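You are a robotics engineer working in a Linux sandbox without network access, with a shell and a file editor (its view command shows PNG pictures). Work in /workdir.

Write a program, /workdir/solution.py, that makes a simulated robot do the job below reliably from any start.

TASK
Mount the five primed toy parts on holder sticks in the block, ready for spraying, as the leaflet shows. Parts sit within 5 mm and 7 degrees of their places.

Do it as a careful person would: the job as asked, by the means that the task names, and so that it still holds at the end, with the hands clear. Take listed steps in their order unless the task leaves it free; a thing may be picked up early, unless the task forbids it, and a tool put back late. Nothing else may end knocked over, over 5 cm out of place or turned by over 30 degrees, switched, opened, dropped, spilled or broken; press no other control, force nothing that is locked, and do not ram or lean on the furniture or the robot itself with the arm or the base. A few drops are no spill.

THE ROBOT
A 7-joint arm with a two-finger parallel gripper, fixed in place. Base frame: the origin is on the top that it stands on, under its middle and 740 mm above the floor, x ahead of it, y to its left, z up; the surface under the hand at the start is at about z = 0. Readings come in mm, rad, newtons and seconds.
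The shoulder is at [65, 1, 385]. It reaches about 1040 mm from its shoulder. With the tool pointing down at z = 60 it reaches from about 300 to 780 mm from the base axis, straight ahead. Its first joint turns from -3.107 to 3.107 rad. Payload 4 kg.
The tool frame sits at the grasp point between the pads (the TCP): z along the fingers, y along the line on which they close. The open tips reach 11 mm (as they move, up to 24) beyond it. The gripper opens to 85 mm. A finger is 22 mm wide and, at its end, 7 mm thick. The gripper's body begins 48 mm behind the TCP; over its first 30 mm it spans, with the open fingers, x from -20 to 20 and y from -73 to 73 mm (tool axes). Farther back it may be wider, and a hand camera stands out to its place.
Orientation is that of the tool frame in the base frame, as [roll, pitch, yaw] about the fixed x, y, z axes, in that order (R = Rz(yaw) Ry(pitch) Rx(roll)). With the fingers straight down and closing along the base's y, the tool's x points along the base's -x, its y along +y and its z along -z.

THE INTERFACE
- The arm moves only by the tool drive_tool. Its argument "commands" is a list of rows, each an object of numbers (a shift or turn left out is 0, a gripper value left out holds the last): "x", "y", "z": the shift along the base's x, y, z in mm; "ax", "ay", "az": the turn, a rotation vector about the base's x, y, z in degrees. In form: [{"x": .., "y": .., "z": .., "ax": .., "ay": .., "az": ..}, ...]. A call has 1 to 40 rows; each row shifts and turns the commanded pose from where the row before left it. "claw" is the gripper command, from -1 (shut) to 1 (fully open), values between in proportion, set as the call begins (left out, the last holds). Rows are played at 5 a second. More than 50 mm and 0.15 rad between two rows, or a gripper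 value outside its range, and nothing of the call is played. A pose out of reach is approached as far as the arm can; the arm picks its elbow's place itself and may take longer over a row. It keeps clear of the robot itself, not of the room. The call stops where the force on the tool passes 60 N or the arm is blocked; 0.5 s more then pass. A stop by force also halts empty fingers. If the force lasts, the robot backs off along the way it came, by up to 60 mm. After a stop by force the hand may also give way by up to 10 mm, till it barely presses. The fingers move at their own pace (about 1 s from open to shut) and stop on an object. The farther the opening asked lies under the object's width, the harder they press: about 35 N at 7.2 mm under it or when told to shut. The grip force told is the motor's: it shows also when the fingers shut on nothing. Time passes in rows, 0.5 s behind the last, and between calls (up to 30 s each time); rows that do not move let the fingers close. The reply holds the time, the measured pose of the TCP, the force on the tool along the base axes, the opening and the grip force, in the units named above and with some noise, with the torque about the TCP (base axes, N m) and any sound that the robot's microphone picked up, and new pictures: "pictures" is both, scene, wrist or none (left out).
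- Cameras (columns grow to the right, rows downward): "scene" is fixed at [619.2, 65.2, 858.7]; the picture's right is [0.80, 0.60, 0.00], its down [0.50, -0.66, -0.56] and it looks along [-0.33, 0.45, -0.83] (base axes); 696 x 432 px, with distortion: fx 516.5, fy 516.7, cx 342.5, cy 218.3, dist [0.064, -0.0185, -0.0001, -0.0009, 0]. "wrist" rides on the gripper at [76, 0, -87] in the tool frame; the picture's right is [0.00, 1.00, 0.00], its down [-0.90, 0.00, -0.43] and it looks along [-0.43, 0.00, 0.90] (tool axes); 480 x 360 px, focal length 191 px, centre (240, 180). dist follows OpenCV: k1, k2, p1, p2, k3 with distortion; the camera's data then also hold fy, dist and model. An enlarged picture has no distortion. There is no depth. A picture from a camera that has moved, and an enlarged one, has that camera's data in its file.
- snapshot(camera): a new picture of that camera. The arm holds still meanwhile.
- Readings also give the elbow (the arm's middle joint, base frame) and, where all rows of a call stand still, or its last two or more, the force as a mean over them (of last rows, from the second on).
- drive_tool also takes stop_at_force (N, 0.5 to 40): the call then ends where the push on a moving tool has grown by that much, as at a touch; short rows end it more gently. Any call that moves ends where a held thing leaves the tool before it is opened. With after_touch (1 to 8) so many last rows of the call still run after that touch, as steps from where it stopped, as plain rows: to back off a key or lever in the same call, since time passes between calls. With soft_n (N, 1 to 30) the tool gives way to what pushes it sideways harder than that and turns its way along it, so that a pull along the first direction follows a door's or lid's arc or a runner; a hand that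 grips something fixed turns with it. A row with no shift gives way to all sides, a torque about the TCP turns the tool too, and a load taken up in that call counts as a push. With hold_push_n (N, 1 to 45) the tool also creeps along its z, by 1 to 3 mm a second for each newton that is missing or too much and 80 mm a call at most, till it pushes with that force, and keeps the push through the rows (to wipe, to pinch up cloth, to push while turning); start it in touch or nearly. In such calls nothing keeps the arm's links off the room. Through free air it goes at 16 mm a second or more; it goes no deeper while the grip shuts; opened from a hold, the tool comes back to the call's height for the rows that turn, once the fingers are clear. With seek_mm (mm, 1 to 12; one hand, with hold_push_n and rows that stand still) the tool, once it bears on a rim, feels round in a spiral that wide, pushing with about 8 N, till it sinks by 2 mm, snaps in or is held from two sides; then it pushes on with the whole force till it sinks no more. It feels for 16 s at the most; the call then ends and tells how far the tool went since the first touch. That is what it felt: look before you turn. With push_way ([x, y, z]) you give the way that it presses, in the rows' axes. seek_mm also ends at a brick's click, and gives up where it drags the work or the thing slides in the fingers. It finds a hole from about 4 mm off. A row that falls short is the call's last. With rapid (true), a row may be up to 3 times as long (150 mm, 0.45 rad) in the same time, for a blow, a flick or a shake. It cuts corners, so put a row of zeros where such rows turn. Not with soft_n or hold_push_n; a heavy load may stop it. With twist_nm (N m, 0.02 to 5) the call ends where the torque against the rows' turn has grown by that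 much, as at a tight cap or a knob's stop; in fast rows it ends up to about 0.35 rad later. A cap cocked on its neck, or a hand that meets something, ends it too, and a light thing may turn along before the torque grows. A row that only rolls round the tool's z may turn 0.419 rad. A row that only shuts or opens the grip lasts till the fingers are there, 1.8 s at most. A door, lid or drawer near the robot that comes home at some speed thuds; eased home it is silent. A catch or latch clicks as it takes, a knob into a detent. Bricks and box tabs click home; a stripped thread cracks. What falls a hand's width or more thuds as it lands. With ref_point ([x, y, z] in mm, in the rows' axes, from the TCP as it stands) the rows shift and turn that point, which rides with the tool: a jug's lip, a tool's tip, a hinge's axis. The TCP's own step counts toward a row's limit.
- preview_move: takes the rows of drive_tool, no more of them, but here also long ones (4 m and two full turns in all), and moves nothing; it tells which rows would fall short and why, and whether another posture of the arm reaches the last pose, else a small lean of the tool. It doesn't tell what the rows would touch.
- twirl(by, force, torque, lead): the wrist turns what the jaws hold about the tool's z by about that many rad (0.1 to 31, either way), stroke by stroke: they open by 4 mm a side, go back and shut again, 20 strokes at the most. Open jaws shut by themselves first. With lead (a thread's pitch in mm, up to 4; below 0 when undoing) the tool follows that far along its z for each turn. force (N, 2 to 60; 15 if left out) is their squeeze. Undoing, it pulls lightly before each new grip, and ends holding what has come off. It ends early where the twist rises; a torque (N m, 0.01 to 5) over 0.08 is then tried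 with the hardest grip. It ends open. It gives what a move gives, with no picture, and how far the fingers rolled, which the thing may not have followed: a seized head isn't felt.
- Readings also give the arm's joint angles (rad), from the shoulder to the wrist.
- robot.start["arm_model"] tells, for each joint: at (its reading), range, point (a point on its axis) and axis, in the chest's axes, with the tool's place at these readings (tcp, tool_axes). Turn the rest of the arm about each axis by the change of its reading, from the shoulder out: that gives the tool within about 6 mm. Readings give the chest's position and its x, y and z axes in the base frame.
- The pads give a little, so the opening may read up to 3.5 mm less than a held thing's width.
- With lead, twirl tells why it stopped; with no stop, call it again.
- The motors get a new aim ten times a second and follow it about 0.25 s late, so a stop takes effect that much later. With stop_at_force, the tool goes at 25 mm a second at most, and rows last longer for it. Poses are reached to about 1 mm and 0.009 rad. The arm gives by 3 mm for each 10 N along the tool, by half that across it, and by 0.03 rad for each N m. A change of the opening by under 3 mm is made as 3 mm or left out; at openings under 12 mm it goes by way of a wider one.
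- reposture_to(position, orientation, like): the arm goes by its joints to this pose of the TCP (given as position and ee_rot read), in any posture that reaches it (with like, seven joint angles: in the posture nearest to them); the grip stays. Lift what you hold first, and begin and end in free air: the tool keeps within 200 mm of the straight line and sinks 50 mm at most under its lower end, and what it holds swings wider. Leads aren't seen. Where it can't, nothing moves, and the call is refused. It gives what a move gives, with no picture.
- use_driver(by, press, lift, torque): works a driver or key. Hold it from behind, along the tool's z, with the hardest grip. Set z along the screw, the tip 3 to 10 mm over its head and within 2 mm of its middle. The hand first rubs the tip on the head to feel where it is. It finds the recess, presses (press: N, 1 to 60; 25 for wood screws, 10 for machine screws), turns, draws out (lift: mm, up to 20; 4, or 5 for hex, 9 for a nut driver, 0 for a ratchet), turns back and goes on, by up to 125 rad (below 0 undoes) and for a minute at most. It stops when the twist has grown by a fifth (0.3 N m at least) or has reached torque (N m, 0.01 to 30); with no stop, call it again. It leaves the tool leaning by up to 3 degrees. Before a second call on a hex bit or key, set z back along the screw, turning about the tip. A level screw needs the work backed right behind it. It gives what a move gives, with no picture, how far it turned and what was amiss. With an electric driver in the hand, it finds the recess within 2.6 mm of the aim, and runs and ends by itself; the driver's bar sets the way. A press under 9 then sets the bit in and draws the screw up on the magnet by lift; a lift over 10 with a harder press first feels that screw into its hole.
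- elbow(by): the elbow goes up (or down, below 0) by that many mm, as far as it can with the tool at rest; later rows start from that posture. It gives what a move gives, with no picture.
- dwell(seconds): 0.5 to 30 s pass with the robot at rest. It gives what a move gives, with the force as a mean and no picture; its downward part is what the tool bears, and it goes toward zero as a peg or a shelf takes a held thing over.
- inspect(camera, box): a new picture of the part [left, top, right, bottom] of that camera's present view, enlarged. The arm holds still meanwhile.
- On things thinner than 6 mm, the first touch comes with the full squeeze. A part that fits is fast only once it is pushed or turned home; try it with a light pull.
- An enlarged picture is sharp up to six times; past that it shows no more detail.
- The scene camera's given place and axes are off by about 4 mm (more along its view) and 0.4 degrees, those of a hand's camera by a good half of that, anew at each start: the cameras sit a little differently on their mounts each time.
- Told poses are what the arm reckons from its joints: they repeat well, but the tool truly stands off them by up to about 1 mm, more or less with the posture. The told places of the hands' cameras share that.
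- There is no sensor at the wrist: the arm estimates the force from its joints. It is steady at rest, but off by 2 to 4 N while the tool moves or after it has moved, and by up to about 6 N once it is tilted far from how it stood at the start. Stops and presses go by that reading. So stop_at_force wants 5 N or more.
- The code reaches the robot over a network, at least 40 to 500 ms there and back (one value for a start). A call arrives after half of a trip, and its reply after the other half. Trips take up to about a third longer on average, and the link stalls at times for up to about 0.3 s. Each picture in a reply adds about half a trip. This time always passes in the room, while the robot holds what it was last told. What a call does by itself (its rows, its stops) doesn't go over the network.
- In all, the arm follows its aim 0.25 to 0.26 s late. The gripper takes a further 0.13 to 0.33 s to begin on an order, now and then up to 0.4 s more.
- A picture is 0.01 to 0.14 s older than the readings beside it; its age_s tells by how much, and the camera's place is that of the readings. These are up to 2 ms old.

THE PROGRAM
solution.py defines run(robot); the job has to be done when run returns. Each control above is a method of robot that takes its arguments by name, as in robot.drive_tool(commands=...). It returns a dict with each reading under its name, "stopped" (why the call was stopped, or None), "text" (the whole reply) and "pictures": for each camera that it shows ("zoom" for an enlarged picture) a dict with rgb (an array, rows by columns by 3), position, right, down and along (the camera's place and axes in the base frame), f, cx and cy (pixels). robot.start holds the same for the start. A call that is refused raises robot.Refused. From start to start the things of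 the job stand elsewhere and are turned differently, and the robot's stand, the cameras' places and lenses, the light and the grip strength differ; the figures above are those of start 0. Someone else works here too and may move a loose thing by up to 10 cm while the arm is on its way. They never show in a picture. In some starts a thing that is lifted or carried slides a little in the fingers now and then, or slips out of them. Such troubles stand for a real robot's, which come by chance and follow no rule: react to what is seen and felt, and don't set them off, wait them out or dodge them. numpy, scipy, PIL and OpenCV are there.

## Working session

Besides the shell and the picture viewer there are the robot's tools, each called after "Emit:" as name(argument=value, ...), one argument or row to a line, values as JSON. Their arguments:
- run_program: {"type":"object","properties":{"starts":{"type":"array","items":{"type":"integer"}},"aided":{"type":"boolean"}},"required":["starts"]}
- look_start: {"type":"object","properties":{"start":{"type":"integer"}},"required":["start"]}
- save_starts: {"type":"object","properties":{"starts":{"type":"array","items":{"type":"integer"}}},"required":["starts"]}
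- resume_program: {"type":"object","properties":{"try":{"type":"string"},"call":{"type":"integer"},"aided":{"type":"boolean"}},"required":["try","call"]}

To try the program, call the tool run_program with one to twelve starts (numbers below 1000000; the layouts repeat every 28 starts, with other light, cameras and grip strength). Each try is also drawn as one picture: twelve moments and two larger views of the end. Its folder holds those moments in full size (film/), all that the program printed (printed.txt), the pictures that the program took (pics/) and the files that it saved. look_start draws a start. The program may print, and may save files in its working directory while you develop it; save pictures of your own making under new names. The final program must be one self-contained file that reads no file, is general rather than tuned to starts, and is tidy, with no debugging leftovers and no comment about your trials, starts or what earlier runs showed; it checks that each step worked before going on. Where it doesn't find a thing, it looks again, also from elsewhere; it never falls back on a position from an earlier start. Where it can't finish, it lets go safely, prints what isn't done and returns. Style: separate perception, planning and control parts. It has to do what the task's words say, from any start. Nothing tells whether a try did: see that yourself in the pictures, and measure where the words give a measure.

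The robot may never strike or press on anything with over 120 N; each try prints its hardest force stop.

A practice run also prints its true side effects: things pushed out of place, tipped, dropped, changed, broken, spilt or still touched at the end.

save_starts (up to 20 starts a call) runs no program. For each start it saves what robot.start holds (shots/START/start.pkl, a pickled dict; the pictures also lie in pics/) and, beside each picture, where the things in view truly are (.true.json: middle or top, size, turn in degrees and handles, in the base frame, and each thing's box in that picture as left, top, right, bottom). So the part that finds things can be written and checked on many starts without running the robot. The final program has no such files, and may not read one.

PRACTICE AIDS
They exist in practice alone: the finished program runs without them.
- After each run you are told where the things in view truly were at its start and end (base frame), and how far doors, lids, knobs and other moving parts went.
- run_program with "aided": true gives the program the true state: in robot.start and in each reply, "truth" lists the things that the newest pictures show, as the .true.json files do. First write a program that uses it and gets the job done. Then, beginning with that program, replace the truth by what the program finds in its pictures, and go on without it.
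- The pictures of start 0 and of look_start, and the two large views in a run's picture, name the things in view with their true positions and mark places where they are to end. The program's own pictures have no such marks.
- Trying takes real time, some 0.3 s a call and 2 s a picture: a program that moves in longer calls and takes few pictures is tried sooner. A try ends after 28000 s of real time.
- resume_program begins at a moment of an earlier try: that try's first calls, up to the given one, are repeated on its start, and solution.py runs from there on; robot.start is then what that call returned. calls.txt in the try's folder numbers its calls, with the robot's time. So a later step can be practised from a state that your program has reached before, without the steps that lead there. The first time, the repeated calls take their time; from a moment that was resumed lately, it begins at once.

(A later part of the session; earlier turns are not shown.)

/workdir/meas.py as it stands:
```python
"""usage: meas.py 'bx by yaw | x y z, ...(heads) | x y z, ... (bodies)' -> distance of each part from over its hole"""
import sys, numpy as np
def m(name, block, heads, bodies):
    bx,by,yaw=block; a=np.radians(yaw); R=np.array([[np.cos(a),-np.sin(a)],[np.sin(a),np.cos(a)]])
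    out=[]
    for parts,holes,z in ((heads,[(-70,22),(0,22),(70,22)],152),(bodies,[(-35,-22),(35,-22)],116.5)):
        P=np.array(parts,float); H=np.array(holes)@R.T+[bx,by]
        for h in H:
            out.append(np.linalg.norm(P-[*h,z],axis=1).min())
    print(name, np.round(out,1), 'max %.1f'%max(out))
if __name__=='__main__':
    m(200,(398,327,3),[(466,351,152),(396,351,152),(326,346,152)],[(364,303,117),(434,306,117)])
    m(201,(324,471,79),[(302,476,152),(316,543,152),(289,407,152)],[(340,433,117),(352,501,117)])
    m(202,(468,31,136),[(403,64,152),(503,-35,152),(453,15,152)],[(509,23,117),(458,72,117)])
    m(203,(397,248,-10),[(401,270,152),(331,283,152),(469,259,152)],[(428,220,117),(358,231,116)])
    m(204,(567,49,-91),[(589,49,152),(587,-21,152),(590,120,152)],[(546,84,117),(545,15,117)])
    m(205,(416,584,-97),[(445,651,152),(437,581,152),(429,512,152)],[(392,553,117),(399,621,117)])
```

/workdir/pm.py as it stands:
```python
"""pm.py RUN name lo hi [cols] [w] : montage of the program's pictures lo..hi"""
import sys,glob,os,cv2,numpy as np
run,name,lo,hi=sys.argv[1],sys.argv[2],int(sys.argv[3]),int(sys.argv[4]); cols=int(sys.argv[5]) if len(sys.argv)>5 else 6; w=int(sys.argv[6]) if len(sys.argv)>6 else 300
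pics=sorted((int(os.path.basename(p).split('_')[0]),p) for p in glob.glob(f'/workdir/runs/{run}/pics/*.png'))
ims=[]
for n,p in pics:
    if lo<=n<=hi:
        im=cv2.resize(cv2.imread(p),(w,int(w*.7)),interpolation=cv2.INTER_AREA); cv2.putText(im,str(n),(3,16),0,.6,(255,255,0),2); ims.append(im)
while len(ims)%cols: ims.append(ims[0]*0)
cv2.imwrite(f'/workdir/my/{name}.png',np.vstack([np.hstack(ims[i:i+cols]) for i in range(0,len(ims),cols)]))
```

Emit:
run_program(
  starts=[227,224],
)

```text
start 227: the program ran to its end; ended at 687 s after 519 calls; force stops 0; side effects: none; picture: runs/051_start227/film.png
truly, at the start (base frame, mm): stick block middle [504.0, -43.0, 32.0], turned 94.0 degrees; long holder stick middle [767.0, -78.0, 25.0], turned -135.0 degrees; long holder stick middle [699.0, -146.0, 25.0], turned -135.0 degrees; long holder stick middle [632.0, -214.0, 25.0], turned -135.0 degrees; short holder stick middle [720.0, -99.0, 25.0], turned -135.0 degrees; short holder stick middle [652.0, -167.0, 25.0], turned -135.0 degrees; primed toy head middle [515.0, 234.0, 34.0], turned 168.0 degrees; primed toy head middle [368.0, 291.0, 34.0], turned -31.0 degrees; primed toy head middle [617.0, 98.0, 34.0], turned 159.0 degrees; primed toy body middle [301.0, 181.0, 37.0], turned -20.0 degrees; primed toy body middle [377.0, 398.0, 17.0], turned -114.0 degrees; spraying stand leaflet middle [353.0, -240.0, 133.0], turned 141.0 degrees; work board middle [548.0, 0.0, 12.0], turned 135.0 degrees
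truly, at the end (base frame, mm): stick block middle [504.0, -43.0, 32.0], turned 93.0 degrees; long holder stick middle [478.0, 25.0, 87.0], turned 108.0 degrees; long holder stick middle [482.0, -44.0, 87.0], turned 138.0 degrees; long holder stick middle [486.0, -113.0, 87.0], turned 145.0 degrees; short holder stick middle [528.0, -77.0, 68.0], turned 72.0 degrees; short holder stick middle [524.0, -7.0, 68.0], turned 108.0 degrees; primed toy head middle [482.0, -44.0, 152.0], turned -163.0 degrees; primed toy head middle [478.0, 24.0, 152.0], turned -31.0 degrees; primed toy head middle [486.0, -112.0, 152.0], turned 146.0 degrees; primed toy body middle [528.0, -77.0, 117.0], turned -55.0 degrees; primed toy body middle [524.0, -6.0, 117.0], turned -111.0 degrees; work board middle [548.0, -1.0, 12.0], turned 135.0 degrees
Trouble: the long stick has left the fingers; Trouble: the short stick has left the fingers; Trouble: the body has left the fingers; Trouble: the head has left the fingers; Trouble: a move fell short (the held thing left the tool; the commanded pose is now the measured one); Trouble: the head has left the fingers; All five parts are mounted. [719s]

start 224: the program ran to its end; ended at 713 s after 520 calls; force stops 0; side effects: none; picture: runs/051_start224/film.png
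truly, at the start (base frame, mm): stick block middle [275.0, 505.0, 32.0], turned -90.0 degrees; long holder stick middle [387.0, 252.0, 25.0], turned -180.0 degrees; long holder stick middle [291.0, 252.0, 25.0], turned -180.0 degrees; long holder stick middle [195.0, 252.0, 25.0], turned -180.0 degrees; short holder stick middle [339.0, 271.0, 25.0], turned -180.0 degrees; short holder stick middle [243.0, 271.0, 25.0], turned -180.0 degrees; primed toy head middle [417.0, 368.0, 34.0], turned 37.0 degrees; primed toy head middle [200.0, 697.0, 34.0], turned -168.0 degrees; primed toy head middle [152.0, 553.0, 34.0], turned -158.0 degrees; primed toy body middle [380.0, 582.0, 37.0], turned 163.0 degrees; primed toy body middle [375.0, 479.0, 37.0], turned -21.0 degrees
truly, at the end (base frame, mm): stick block middle [271.0, 503.0, 32.0], turned -88.0 degrees; long holder stick middle [290.0, 574.0, 87.0], turned -113.0 degrees; long holder stick middle [293.0, 504.0, 87.0], turned -72.0 degrees; long holder stick middle [296.0, 434.0, 87.0], turned -26.0 degrees; primed toy head middle [297.0, 433.0, 152.0], turned 57.0 degrees; primed toy head middle [293.0, 503.0, 152.0], turned -101.0 degrees; primed toy head middle [289.0, 573.0, 152.0], turned -179.0 degrees; primed toy body middle [250.0, 468.0, 117.0], turned 66.0 degrees; primed toy body middle [248.0, 538.0, 117.0], turned -40.0 degrees; work board middle [287.0, 462.0, 12.0], turned 90.0 degrees; spraying stand leaflet middle [-22.0, 452.0, 133.0], turned 90.0 degrees
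Trouble: the long stick has left the fingers; Trouble: the short stick has left the fingers; Trouble: the body has left the fingers; Trouble: the head has left the fingers; A head sits askew.; All five parts are mounted. [738s]
```

```bash
cd /workdir; cp sol.py solution.py; ls -d runs/05*
```

```text
runs/050_start227
runs/051_start224
runs/051_start227
```

```bash
cd /workdir; md5sum solution.py sol.py
```

```text
30f40b5519268cf5c76f8b68a1cc96ed  solution.py
30f40b5519268cf5c76f8b68a1cc96ed  sol.py
```

Emit:
run_program(
  starts=[230,231,232,233,234,235],
)

```text
start 230: the program ran to its end; ended at 577 s after 411 calls; force stops 0; side effects: none; picture: runs/052_start230/film.png
truly, at the start (base frame, mm): stick block middle [469.0, 31.0, 32.0], turned 136.0 degrees; long holder stick middle [710.0, -21.0, 25.0], turned -134.0 degrees; long holder stick middle [644.0, -90.0, 25.0], turned -134.0 degrees; long holder stick middle [577.0, -159.0, 25.0], turned -134.0 degrees; short holder stick middle [663.0, -42.0, 25.0], turned -134.0 degrees; short holder stick middle [597.0, -111.0, 25.0], turned -134.0 degrees; primed toy head middle [433.0, 335.0, 25.0], turned 57.0 degrees; primed toy head middle [293.0, 227.0, 34.0], turned 99.0 degrees; primed toy head middle [536.0, 124.0, 34.0], turned -164.0 degrees; primed toy body middle [610.0, 74.0, 37.0], turned -118.0 degrees; primed toy body middle [369.0, 199.0, 37.0], turned 87.0 degrees; spraying stand leaflet middle [329.0, -211.0, 133.0], turned 127.0 degrees; work board middle [489.0, 53.0, 12.0], turned 136.0 degrees
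truly, at the end (base frame, mm): stick block middle [468.0, 31.0, 32.0], turned 136.0 degrees; long holder stick middle [403.0, 64.0, 87.0], turned 93.0 degrees; long holder stick middle [454.0, 15.0, 87.0], turned 95.0 degrees; long holder stick middle [503.0, -35.0, 87.0], turned -64.0 degrees; short holder stick middle [459.0, 71.0, 68.0], turned 91.0 degrees; short holder stick middle [509.0, 22.0, 68.0], turned 116.0 degrees; primed toy head middle [403.0, 65.0, 152.0], turned 26.0 degrees; primed toy head middle [504.0, -36.0, 152.0], turned 49.0 degrees; primed toy head middle [453.0, 15.0, 152.0], turned 166.0 degrees; primed toy body middle [509.0, 22.0, 117.0], turned -138.0 degrees; primed toy body middle [459.0, 72.0, 117.0], turned 127.0 degrees; work board middle [489.0, 53.0, 12.0], turned 136.0 degrees; spraying stand leaflet middle [329.0, -211.0, 133.0], turned 127.0 degrees
All five parts are mounted.

start 231: the program ran to its end; ended at 542 s after 422 calls; force stops 0; side effects: none; picture: runs/052_start231/film.png
truly, at the start (base frame, mm): stick block middle [397.0, 248.0, 32.0], turned -10.0 degrees; long holder stick middle [529.0, 110.0, 25.0], turned -179.0 degrees; long holder stick middle [433.0, 109.0, 25.0], turned -179.0 degrees; long holder stick middle [337.0, 108.0, 25.0], turned -179.0 degrees; short holder stick middle [481.0, 129.0, 25.0], turned -179.0 degrees; short holder stick middle [385.0, 128.0, 25.0], turned -179.0 degrees; primed toy head middle [538.0, 417.0, 34.0], turned -94.0 degrees; primed toy head middle [489.0, 640.0, 34.0], turned 40.0 degrees; primed toy head middle [358.0, 412.0, 34.0], turned 52.0 degrees; primed toy body middle [552.0, 329.0, 37.0], turned 146.0 degrees; primed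 toy body middle [338.0, 585.0, 37.0], turned 172.0 degrees
truly, at the end (base frame, mm): stick block middle [397.0, 248.0, 32.0], turned -10.0 degrees; long holder stick middle [331.0, 282.0, 87.0], turned 145.0 degrees; long holder stick middle [469.0, 258.0, 87.0], turned -175.0 degrees; long holder stick middle [400.0, 269.0, 87.0], turned 165.0 degrees; short holder stick middle [358.0, 232.0, 68.0], turned -77.0 degrees; short holder stick middle [427.0, 220.0, 68.0], turned -64.0 degrees; primed toy head middle [400.0, 270.0, 152.0], turned -114.0 degrees; primed toy head middle [331.0, 283.0, 152.0], turned 1.0 degrees; primed toy head middle [469.0, 258.0, 152.0], turned 42.0 degrees; primed toy body middle [428.0, 220.0, 117.0], turned 176.0 degrees; primed toy body middle [358.0, 232.0, 117.0], turned -98.0 degrees; work board middle [427.0, 319.0, 12.0], turned 91.0 degrees; spraying stand leaflet middle [126.0, 371.0, 133.0], turned 97.0 degrees
All five parts are mounted.

start 232: the program ran to its end; ended at 705 s after 457 calls; force stops 0; side effects: none; picture: runs/052_start232/film.png
truly, at the start (base frame, mm): stick block middle [567.0, 49.0, 32.0], turned -91.0 degrees; long holder stick middle [489.0, -207.0, 25.0], turned 133.0 degrees; long holder stick middle [423.0, -138.0, 25.0], turned 133.0 degrees; long holder stick middle [357.0, -68.0, 25.0], turned 133.0 degrees; short holder stick middle [470.0, -159.0, 25.0], turned 133.0 degrees; short holder stick middle [404.0, -90.0, 25.0], turned 133.0 degrees; primed toy head middle [802.0, 109.0, 34.0], turned -171.0 degrees; primed toy head middle [894.0, 236.0, 17.0], turned 132.0 degrees; primed toy head middle [736.0, 209.0, 34.0], turned -131.0 degrees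; primed toy body middle [691.0, -60.0, 37.0], turned 0.0 degrees; primed toy body middle [711.0, 101.0, 37.0], turned 41.0 degrees; spraying stand leaflet middle [424.0, 246.0, 133.0], turned 43.0 degrees; work board middle [573.0, 10.0, 12.0], turned 43.0 degrees
truly, at the end (base frame, mm): stick block middle [567.0, 49.0, 32.0], turned -91.0 degrees; long holder stick middle [590.0, 119.0, 87.0], turned -176.0 degrees; long holder stick middle [588.0, 50.0, 87.0], turned -175.0 degrees; long holder stick middle [589.0, -21.0, 87.0], turned -145.0 degrees; short holder stick middle [545.0, 15.0, 68.0], turned 173.0 degrees; short holder stick middle [545.0, 85.0, 68.0], turned -170.0 degrees; primed toy head middle [587.0, 51.0, 152.0], turned 53.0 degrees; primed toy head middle [588.0, -21.0, 152.0], turned -165.0 degrees; primed toy head middle [590.0, 120.0, 152.0], turned 168.0 degrees; primed toy body middle [545.0, 15.0, 117.0], turned 110.0 degrees; primed toy body middle [545.0, 85.0, 117.0], turned 42.0 degrees; spraying stand leaflet middle [424.0, 246.0, 133.0], turned 43.0 degrees; work board middle [573.0, 10.0, 12.0], turned 43.0 degrees
All five parts are mounted.

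start 233: the program ran to its end; ended at 609 s after 424 calls; force stops 0; side effects: none; picture: runs/052_start233/film.png
truly, at the start (base frame, mm): stick block middle [418.0, 586.0, 32.0], turned -96.0 degrees; long holder stick middle [422.0, 171.0, 25.0], turned 180.0 degrees; long holder stick middle [326.0, 172.0, 25.0], turned 180.0 degrees; long holder stick middle [230.0, 172.0, 25.0], turned 180.0 degrees; short holder stick middle [374.0, 190.0, 25.0], turned 180.0 degrees; short holder stick middle [278.0, 191.0, 25.0], turned 180.0 degrees; primed toy head middle [431.0, 310.0, 34.0], turned 151.0 degrees; primed toy head middle [237.0, 634.0, 34.0], turned 65.0 degrees; primed toy head middle [322.0, 650.0, 34.0], turned 75.0 degrees; primed toy body middle [418.0, 405.0, 37.0], turned -90.0 degrees; primed toy body middle [227.0, 434.0, 37.0], turned -42.0 degrees; work board middle [323.0, 382.0, 12.0], turned 90.0 degrees; spraying stand leaflet middle [25.0, 435.0, 133.0], turned 87.0 degrees
truly, at the end (base frame, mm): stick block middle [417.0, 586.0, 32.0], turned -96.0 degrees; long holder stick middle [446.0, 653.0, 87.0], turned -125.0 degrees; long holder stick middle [439.0, 584.0, 87.0], turned -75.0 degrees; long holder stick middle [431.0, 514.0, 87.0], turned -85.0 degrees; primed toy head middle [446.0, 653.0, 152.0], turned -129.0 degrees; primed toy head middle [439.0, 584.0, 152.0], turned 103.0 degrees; primed toy head middle [431.0, 515.0, 152.0], turned 155.0 degrees; primed toy body middle [398.0, 622.0, 116.0], turned -89.0 degrees; primed toy body middle [391.0, 554.0, 116.0], turned 7.0 degrees; work board middle [323.0, 382.0, 12.0], turned 90.0 degrees; spraying stand leaflet middle [25.0, 435.0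, 133.0], turned 87.0 degrees
All five parts are mounted.

start 234: the program ran to its end; ended at 807 s after 513 calls; force stops 0; side effects: none; picture: runs/052_start234/film.png
truly, at the start (base frame, mm): stick block middle [402.0, 350.0, 32.0], turned 83.0 degrees; long holder stick middle [529.0, 158.0, 25.0], turned 179.0 degrees; long holder stick middle [433.0, 160.0, 25.0], turned 179.0 degrees; long holder stick middle [337.0, 162.0, 25.0], turned 179.0 degrees; short holder stick middle [481.0, 178.0, 25.0], turned 179.0 degrees; short holder stick middle [385.0, 180.0, 25.0], turned 179.0 degrees; primed toy head middle [547.0, 615.0, 34.0], turned -155.0 degrees; primed toy head middle [478.0, 708.0, 34.0], turned 44.0 degrees; primed toy head middle [299.0, 515.0, 34.0], turned 12.0 degrees; primed toy body middle [523.0, 402.0, 37.0], turned 46.0 degrees; primed toy body middle [416.0, 500.0, 37.0], turned -58.0 degrees; spraying stand leaflet middle [121.0, 359.0, 133.0], turned 88.0 degrees; work board middle [434.0, 370.0, 12.0], turned 89.0 degrees
truly, at the end (base frame, mm): stick block middle [403.0, 350.0, 32.0], turned 83.0 degrees; long holder stick middle [390.0, 422.0, 87.0], turned -55.0 degrees; long holder stick middle [381.0, 352.0, 87.0], turned -53.0 degrees; long holder stick middle [372.0, 283.0, 87.0], turned -174.0 degrees; short holder stick middle [429.0, 382.0, 68.0], turned -12.0 degrees; short holder stick middle [421.0, 312.0, 68.0], turned 8.0 degrees; primed toy head middle [381.0, 353.0, 152.0], turned -139.0 degrees; primed toy head middle [371.0, 283.0, 152.0], turned 73.0 degrees; primed toy head middle [390.0, 422.0, 152.0], turned 2.0 degrees; primed toy body middle [429.0, 382.0, 117.0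], turned 46.0 degrees; primed toy body middle [420.0, 312.0, 117.0], turned -49.0 degrees; work board middle [434.0, 370.0, 12.0], turned 89.0 degrees; spraying stand leaflet middle [121.0, 359.0, 133.0], turned 88.0 degrees
Trouble: a head isn't where it was
Trouble: a head isn't where it was
A head sits askew.
All five parts are mounted.

start 235: the program ran to its end; ended at 795 s after 520 calls; force stops 0; side effects: batch stick3 on the floor; picture: runs/052_start235/film.png
truly, at the start (base frame, mm): stick block middle [408.0, 385.0, 32.0], turned 89.0 degrees; long holder stick middle [534.0, 173.0, 25.0], turned 179.0 degrees; long holder stick middle [438.0, 175.0, 25.0], turned 179.0 degrees; long holder stick middle [342.0, 176.0, 25.0], turned 179.0 degrees; short holder stick middle [486.0, 193.0, 25.0], turned 179.0 degrees; short holder stick middle [390.0, 194.0, 25.0], turned 179.0 degrees; primed toy head middle [449.0, 579.0, 34.0], turned -2.0 degrees; primed toy head middle [443.0, 680.0, 34.0], turned 127.0 degrees; primed toy head middle [521.0, 602.0, 34.0], turned 167.0 degrees; primed toy body middle [525.0, 459.0, 37.0], turned -56.0 degrees; primed toy body middle [332.0, 610.0, 37.0], turned 9.0 degrees; work board middle [438.0, 385.0, 12.0], turned 89.0 degrees
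truly, at the end (base frame, mm): stick block middle [408.0, 386.0, 32.0], turned 89.0 degrees; long holder stick middle [385.0, 386.0, 87.0], turned -85.0 degrees; long holder stick middle [387.0, 456.0, 87.0], turned -84.0 degrees; long holder stick middle [385.0, 316.0, 87.0], turned -85.0 degrees; short holder stick middle [430.0, 420.0, 68.0], turned -35.0 degrees; primed toy head middle [387.0, 456.0, 152.0], turned -11.0 degrees; primed toy head middle [385.0, 316.0, 152.0], turned 167.0 degrees; primed toy head middle [385.0, 386.0, 152.0], turned 47.0 degrees; primed toy body middle [430.0, 419.0, 116.0], turned -35.0 degrees; primed toy body middle [332.0, 610.0, 37.0], turned 9.0 degrees; work board middle [438.0, 385.0, 12.0], turned 89.0 degrees; spraying stand leaflet middle [141.0, 476.0, 133.0], turned 95.0 degrees
Trouble: the short stick doesn't go onto its seat
Trouble: the short stick doesn't go onto its seat
Trouble: the short stick has left the fingers
Not all things are in sight.
Not all things are in sight.
Not mounted: 1 x short stick, 1 x body
```

```bash
cd /workdir; python3 - <<'EOF'
from meas import m
m(230,(468,31,136),[(403,65,152),(504,-36,152),(453,15,152)],[(509,22,117),(459,72,117)])
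m(231,(397,248,-10),[(400,270,152),(331,283,152),(469,258,152)],[(428,220,117),(358,232,117)])
m(232,(567,49,-91),[(587,51,152),(588,-21,152),(590,120,152)],[(545,15,117),(545,85,117)])
m(233,(417,586,-96),[(446,653,152),(439,584,152),(431,515,152)],[(398,622,116),(391,554,116)])
m(234,(403,350,83),[(381,353,152),(371,283,152),(390,422,152)],[(429,382,117),(420,312,117)])
EOF
sed -n 165,300p runs/052_start235/calls.txt | awk '{printf "%s:%s:%s ", $1,int($2),substr($4,1,3)}'; echo; ls runs/052_start235/pics | grep png | awk -F_ '$1>205 && $1<390 {printf "%s%s ", $1, substr($2,1,1)}'; ls runs/052_start235/film
```

```text
230 [2.7 0.3 1.4 0.9 1.3] max 2.7
231 [1.5 0.9 0.9 1.  0.7] max 1.5
232 [1.4 3.1 0.4 1.  1. ] max 3.1
233 [0.4 0.3 1.1 1.4 0.8] max 1.4
234 [1.6 0.4 0.3 1.  0.5] max 1.6
165:314:dri 166:314:ins 167:314:ins 168:320:rep 169:322:rep 170:327:rep 171:327:sna 172:327:ins 173:327:ins 174:328:ins 175:330:dri 176:331:ins 177:331:ins 178:332:dri 179:333:dri 180:334:dri 181:336:dri 182:338:dri 183:339:dri 184:339:ins 185:339:ins 186:341:dri 187:342:dri 188:343:dri 189:345:dri 190:346:dri 191:347:dri 192:347:ins 193:348:ins 194:349:dri 195:350:dri 196:351:dri 197:353:dri 198:354:dri 199:355:dri 200:358:rep 201:360:rep 202:363:rep 203:363:ins 204:363:ins 205:364:ins 206:364:ins 207:364:ins 208:365:ins 209:365:ins 210:365:ins 211:371:rep 212:371:ins 213:372:ins 214:377:rep 215:379:rep 216:380:rep 217:380:sna 218:381:ins 219:381:ins 220:381:ins 221:383:dri 222:384:ins 223:384:ins 224:385:dri 225:386:dri 226:388:dri 227:390:dri 228:391:dri 229:392:dri 230:392:ins 231:392:ins 232:394:dri 233:395:dri 234:396:dri 235:398:dri 236:399:dri 237:401:dri 238:401:ins 239:401:ins 240:402:dri 241:404:dri 242:406:dri 243:407:dri 244:408:dri 245:408:ins 246:408:ins 247:410:dri 248:411:dri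 249:412:dri 250:414:dri 251:415:dri 252:416:dri 253:417:ins 254:417:ins 255:418:dri 256:419:dri 257:420:dri 258:422:dri 259:423:dri 260:425:dri 261:426:rep 262:431:rep 263:431:ins 264:431:ins 265:431:ins 266:432:ins 267:432:ins 268:432:ins 269:432:ins 270:433:ins 271:438:rep 272:441:rep 273:443:rep 274:443:ins 275:443:ins 276:447:rep 277:448:rep 278:450:dri 279:452:dri 280:452:dri 281:456:rep 282:456:ins 283:456:ins 284:456:ins 285:457:ins 286:457:ins 287:457:ins 288:457:ins 289:458:ins 290:463:rep 291:464:ins 292:464:ins 293:464:ins 294:464:ins 295:465:ins 296:465:ins 297:465:ins 298:465:ins 299:469:ins 300:469:ins 
206z 208z 209z 216z 217z 225z 226z 237z 238z 239z 240z 241z 242z 243z 244z 246z 247z 251w 252z 253z 254z 257z 258z 265z 266z 273z 274z 281z 282z 289z 290z 300z 301z 302z 303z 304z 305z 306z 307z 311z 312z 320z 321z 322z 323z 324z 325z 326z 327z 329z 330z 331z 332z 333z 334z 335z 336z 337z 338z 341z 342z 343z 344z 345z 346z 347z 348z 349z 350z 355z 356z 357z 358z 359z 360z 361z 362z 363z 364z 369w 370z 371z 372z 381z 382z 387w 388z 389z 00_0s.png
01_16s.png
02_61s.png
03_98s.png
04_125s.png
05_174s.png
06_222s.png
07_327s.png
08_406s.png
09_514s.png
10_717s.png
11_795s.png
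```

View /workdir/runs/052_start235/film.png

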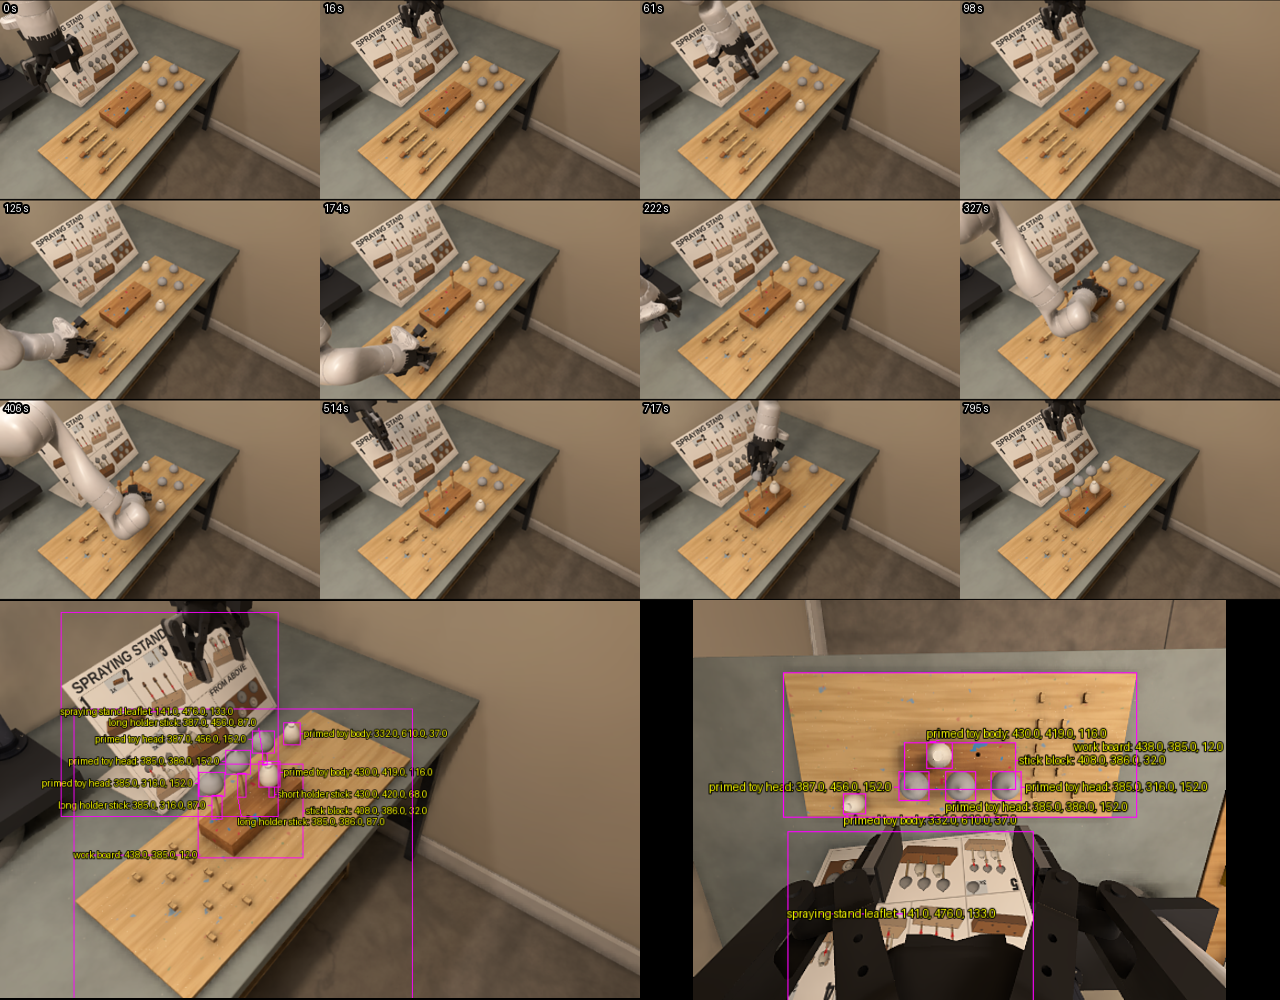

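```bash
cd /workdir; ls runs/052_start235/pics | grep png | awk -F_ '$1>165 && $1<215 {printf "%s%s ", $1, substr($2,1,1)}'; python3 pm.py 052_start235 a235 186 226 4 400;  python3 pm.py 052_start235 b235 246 312 6 270
```

```text
167z 169z 170z 175z 176z 179z 180z 186w 187z 188z 189z 197z 198z 203w 204z 205z 206z 208z 209z 
```

View /workdir/my/a235.png

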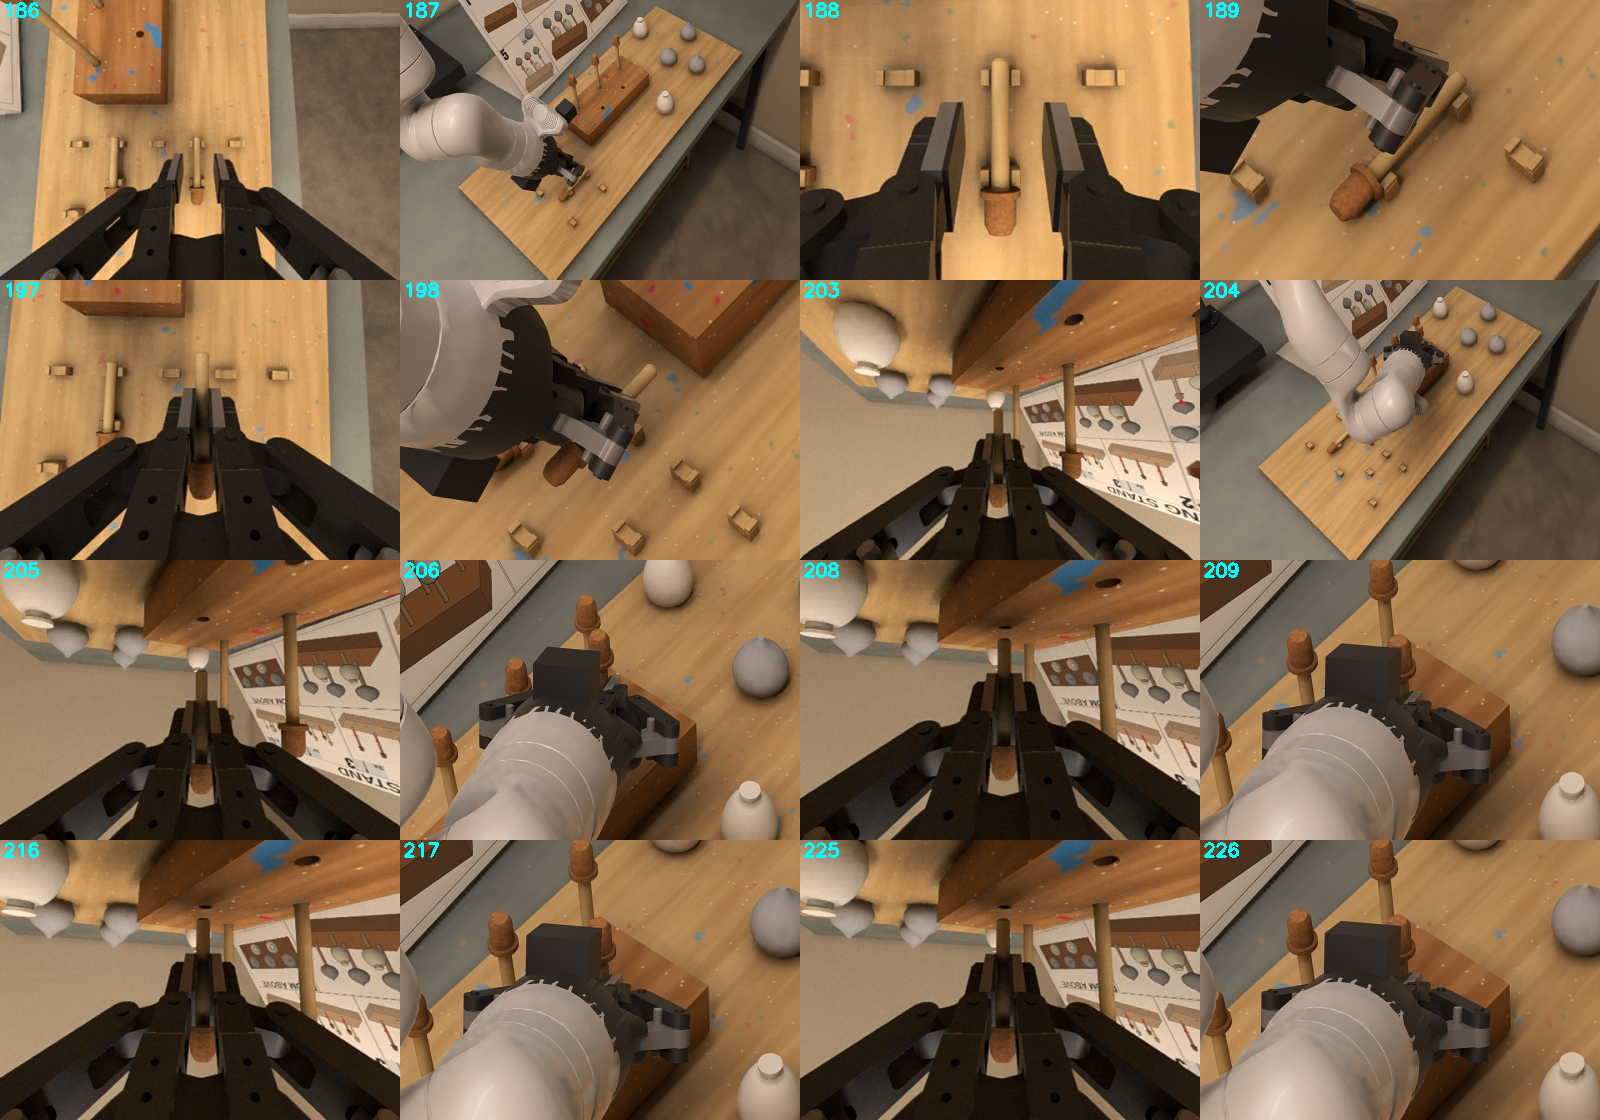

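View /workdir/my/b235.png

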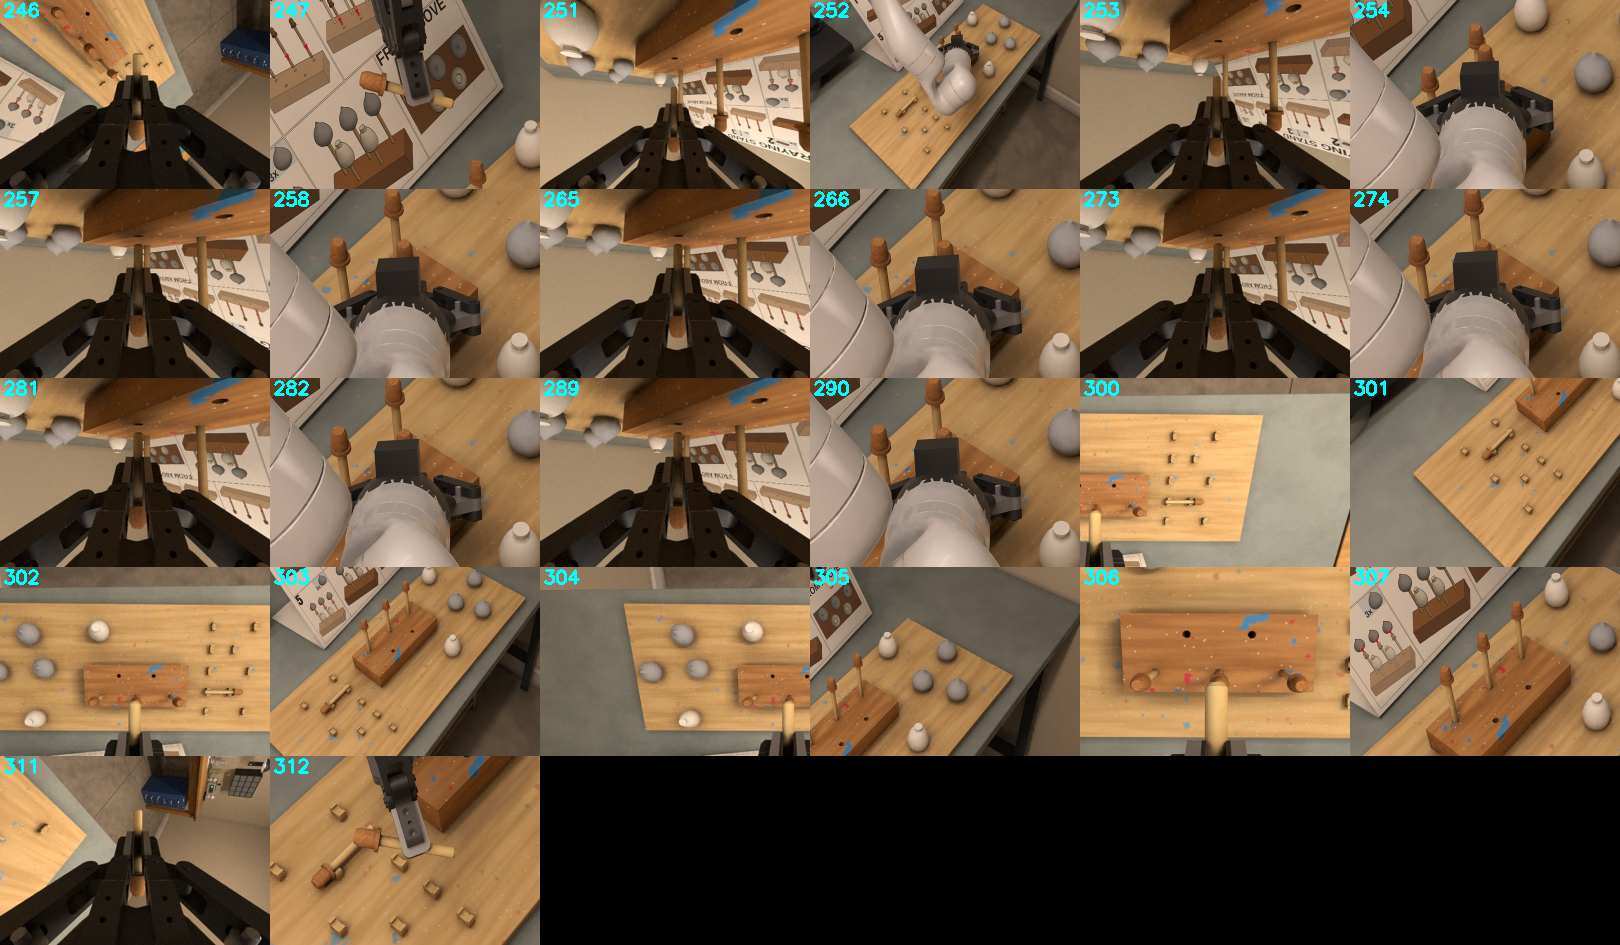

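```bash
cd /workdir; cp solution.py final_solution.py; cat > solution.py <<'EOF'
def run(robot):
    s = robot.start
    print(s["time_s"], s["position"], s["ee_rot"], s["force"], s["opening"], s["stopped"], s["joint angles"], [l for l in s["text"].split("\n") if "heard" in l])
    r = robot.snapshot(camera="wrist")
    for t in r.get("truth", []) if isinstance(r.get("truth"), list) else r["truth"].get("things", []):
        if "short" in t["name"] or "block" in t["name"]:
            print({k: v for k, v in t.items() if k not in ("box", "size")})
EOF
```

```text
(no output)
```

Emit:
resume_program(
  try="052_start235",
  call=180,
  aided=true,
)

```text
start 235: the program ran to its end; ended at 334 s after 1 calls; force stops 0; side effects: batch stick3 is still touched; picture: runs/053_start235/film.png
truly, at the start (base frame, mm): stick block middle [408.0, 385.0, 32.0], turned 89.0 degrees; long holder stick middle [534.0, 173.0, 25.0], turned 179.0 degrees; long holder stick middle [438.0, 175.0, 25.0], turned 179.0 degrees; long holder stick middle [342.0, 176.0, 25.0], turned 179.0 degrees; short holder stick middle [486.0, 193.0, 25.0], turned 179.0 degrees; short holder stick middle [390.0, 194.0, 25.0], turned 179.0 degrees; primed toy head middle [449.0, 579.0, 34.0], turned -2.0 degrees; primed toy head middle [443.0, 680.0, 34.0], turned 127.0 degrees; primed toy head middle [521.0, 602.0, 34.0], turned 167.0 degrees; primed toy body middle [525.0, 459.0, 37.0], turned -56.0 degrees; primed toy body middle [332.0, 610.0, 37.0], turned 9.0 degrees; work board middle [438.0, 385.0, 12.0], turned 89.0 degrees
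truly, at the end (base frame, mm): stick block middle [408.0, 385.0, 32.0], turned 89.0 degrees; long holder stick middle [386.0, 385.0, 87.0], turned -86.0 degrees; long holder stick middle [387.0, 455.0, 87.0], turned -84.0 degrees; long holder stick middle [385.0, 315.0, 87.0], turned -85.0 degrees; short holder stick middle [433.0, 416.0, 96.0], turned -45.0 degrees; short holder stick middle [390.0, 194.0, 25.0], turned 179.0 degrees; primed toy head middle [449.0, 579.0, 34.0], turned -2.0 degrees; primed toy head middle [443.0, 680.0, 34.0], turned 127.0 degrees; primed toy head middle [521.0, 602.0, 34.0], turned 167.0 degrees; primed toy body middle [525.0, 459.0, 37.0], turned -56.0 degrees; primed toy body middle [332.0, 610.0, 37.0], turned 9.0 degrees; work board middle [438.0, 385.0, 12.0], turned 89.0 degrees; spraying stand leaflet middle [141.0, 476.0, 133.0], turned 95.0 degrees
333.8 [440.3, 404.1, 99.5] [-3.129, 0.953, -1.035] [1.0, 0.5, 1.7] 7.5 None [0.358, 1.159, 0.014, 1.475, -1.117, 1.126, -0.548] []
{'name': 'stick block', 'centre': [408.0, 385.0, 32.0], 'yaw': 89.0, 'tilt': 0, 'foot_top_z': [12.0, 52.0]}
{'name': 'short holder stick', 'centre': [433.0, 416.0, 96.0], 'yaw': -45.0, 'tilt': 5, 'foot_top_z': [55.0, 138.0]}
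{'name': 'short holder stick', 'centre': [390.0, 194.0, 25.0], 'yaw': 179.0, 'tilt': 90, 'foot_top_z': [14.0, 36.0]}
```

Emit:
resume_program(
  try="052_start235",
  call=181,
  aided=true,
)

```text
start 235: the program ran to its end; ended at 336 s after 1 calls; force stops 0; side effects: batch stick3 is still touched; picture: runs/054_start235/film.png
truly, at the start (base frame, mm): stick block middle [408.0, 385.0, 32.0], turned 89.0 degrees; long holder stick middle [534.0, 173.0, 25.0], turned 179.0 degrees; long holder stick middle [438.0, 175.0, 25.0], turned 179.0 degrees; long holder stick middle [342.0, 176.0, 25.0], turned 179.0 degrees; short holder stick middle [486.0, 193.0, 25.0], turned 179.0 degrees; short holder stick middle [390.0, 194.0, 25.0], turned 179.0 degrees; primed toy head middle [449.0, 579.0, 34.0], turned -2.0 degrees; primed toy head middle [443.0, 680.0, 34.0], turned 127.0 degrees; primed toy head middle [521.0, 602.0, 34.0], turned 167.0 degrees; primed toy body middle [525.0, 459.0, 37.0], turned -56.0 degrees; primed toy body middle [332.0, 610.0, 37.0], turned 9.0 degrees; work board middle [438.0, 385.0, 12.0], turned 89.0 degrees
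truly, at the end (base frame, mm): stick block middle [408.0, 385.0, 32.0], turned 89.0 degrees; long holder stick middle [386.0, 385.0, 87.0], turned -86.0 degrees; long holder stick middle [387.0, 455.0, 87.0], turned -84.0 degrees; long holder stick middle [385.0, 315.0, 87.0], turned -85.0 degrees; short holder stick middle [433.0, 416.0, 93.0], turned -45.0 degrees; short holder stick middle [390.0, 194.0, 25.0], turned 179.0 degrees; primed toy head middle [449.0, 579.0, 34.0], turned -2.0 degrees; primed toy head middle [443.0, 680.0, 34.0], turned 127.0 degrees; primed toy head middle [521.0, 602.0, 34.0], turned 167.0 degrees; primed toy body middle [525.0, 459.0, 37.0], turned -56.0 degrees; primed toy body middle [332.0, 610.0, 37.0], turned 9.0 degrees; work board middle [438.0, 385.0, 12.0], turned 89.0 degrees; spraying stand leaflet middle [141.0, 476.0, 133.0], turned 95.0 degrees
335.8 [440.6, 404.2, 95.9] [-3.129, 0.962, -1.032] [-1.0, -3.1, 13.6] 7.5 None [0.353, 1.173, 0.01, 1.464, -1.115, 1.133, -0.545] []
{'name': 'stick block', 'centre': [408.0, 385.0, 32.0], 'yaw': 89.0, 'tilt': 0, 'foot_top_z': [12.0, 52.0]}
{'name': 'short holder stick', 'centre': [433.0, 416.0, 93.0], 'yaw': -45.0, 'tilt': 5, 'foot_top_z': [51.0, 135.0]}
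{'name': 'short holder stick', 'centre': [390.0, 194.0, 25.0], 'yaw': 179.0, 'tilt': 90, 'foot_top_z': [14.0, 36.0]}
```

Emit:
resume_program(
  try="052_start235",
  call=277,
  aided=true,
)

```text
start 235: the program ran to its end; ended at 451 s after 1 calls; force stops 0; side effects: batch stick3 is still touched; picture: runs/055_start235/film.png
truly, at the start (base frame, mm): stick block middle [408.0, 385.0, 32.0], turned 89.0 degrees; long holder stick middle [534.0, 173.0, 25.0], turned 179.0 degrees; long holder stick middle [438.0, 175.0, 25.0], turned 179.0 degrees; long holder stick middle [342.0, 176.0, 25.0], turned 179.0 degrees; short holder stick middle [486.0, 193.0, 25.0], turned 179.0 degrees; short holder stick middle [390.0, 194.0, 25.0], turned 179.0 degrees; primed toy head middle [449.0, 579.0, 34.0], turned -2.0 degrees; primed toy head middle [443.0, 680.0, 34.0], turned 127.0 degrees; primed toy head middle [521.0, 602.0, 34.0], turned 167.0 degrees; primed toy body middle [525.0, 459.0, 37.0], turned -56.0 degrees; primed toy body middle [332.0, 610.0, 37.0], turned 9.0 degrees; work board middle [438.0, 385.0, 12.0], turned 89.0 degrees
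truly, at the end (base frame, mm): stick block middle [408.0, 385.0, 32.0], turned 89.0 degrees; long holder stick middle [386.0, 385.0, 87.0], turned -86.0 degrees; long holder stick middle [387.0, 456.0, 87.0], turned -84.0 degrees; long holder stick middle [385.0, 315.0, 87.0], turned -85.0 degrees; short holder stick middle [379.0, 323.0, 231.0], turned 6.0 degrees; short holder stick middle [390.0, 194.0, 25.0], turned 179.0 degrees; primed toy head middle [449.0, 579.0, 34.0], turned -2.0 degrees; primed toy head middle [443.0, 680.0, 34.0], turned 127.0 degrees; primed toy head middle [521.0, 602.0, 34.0], turned 167.0 degrees; primed toy body middle [525.0, 459.0, 37.0], turned -56.0 degrees; primed toy body middle [332.0, 610.0, 37.0], turned 9.0 degrees; work board middle [438.0, 385.0, 12.0], turned 89.0 degrees; spraying stand leaflet middle [141.0, 476.0, 133.0], turned 95.0 degrees
450.6 [392.9, 321.1, 240.2] [2.978, 0.592, -0.339] [0.1, -0.1, -0.4] 7.5 None [0.377, 0.922, -0.356, 1.197, -0.106, 1.532, -0.925] []
{'name': 'stick block', 'centre': [408.0, 385.0, 32.0], 'yaw': 89.0, 'tilt': 0, 'foot_top_z': [12.0, 52.0]}
{'name': 'short holder stick', 'centre': [379.0, 323.0, 231.0], 'yaw': 6.0, 'tilt': 29, 'foot_top_z': [189.0, 273.0]}
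{'name': 'short holder stick', 'centre': [390.0, 194.0, 25.0], 'yaw': 179.0, 'tilt': 90, 'foot_top_z': [14.0, 36.0]}
```

```bash
cd /workdir; cp solution.py probe.py; cp sol.py solution.py
```

```text
(no output)
```

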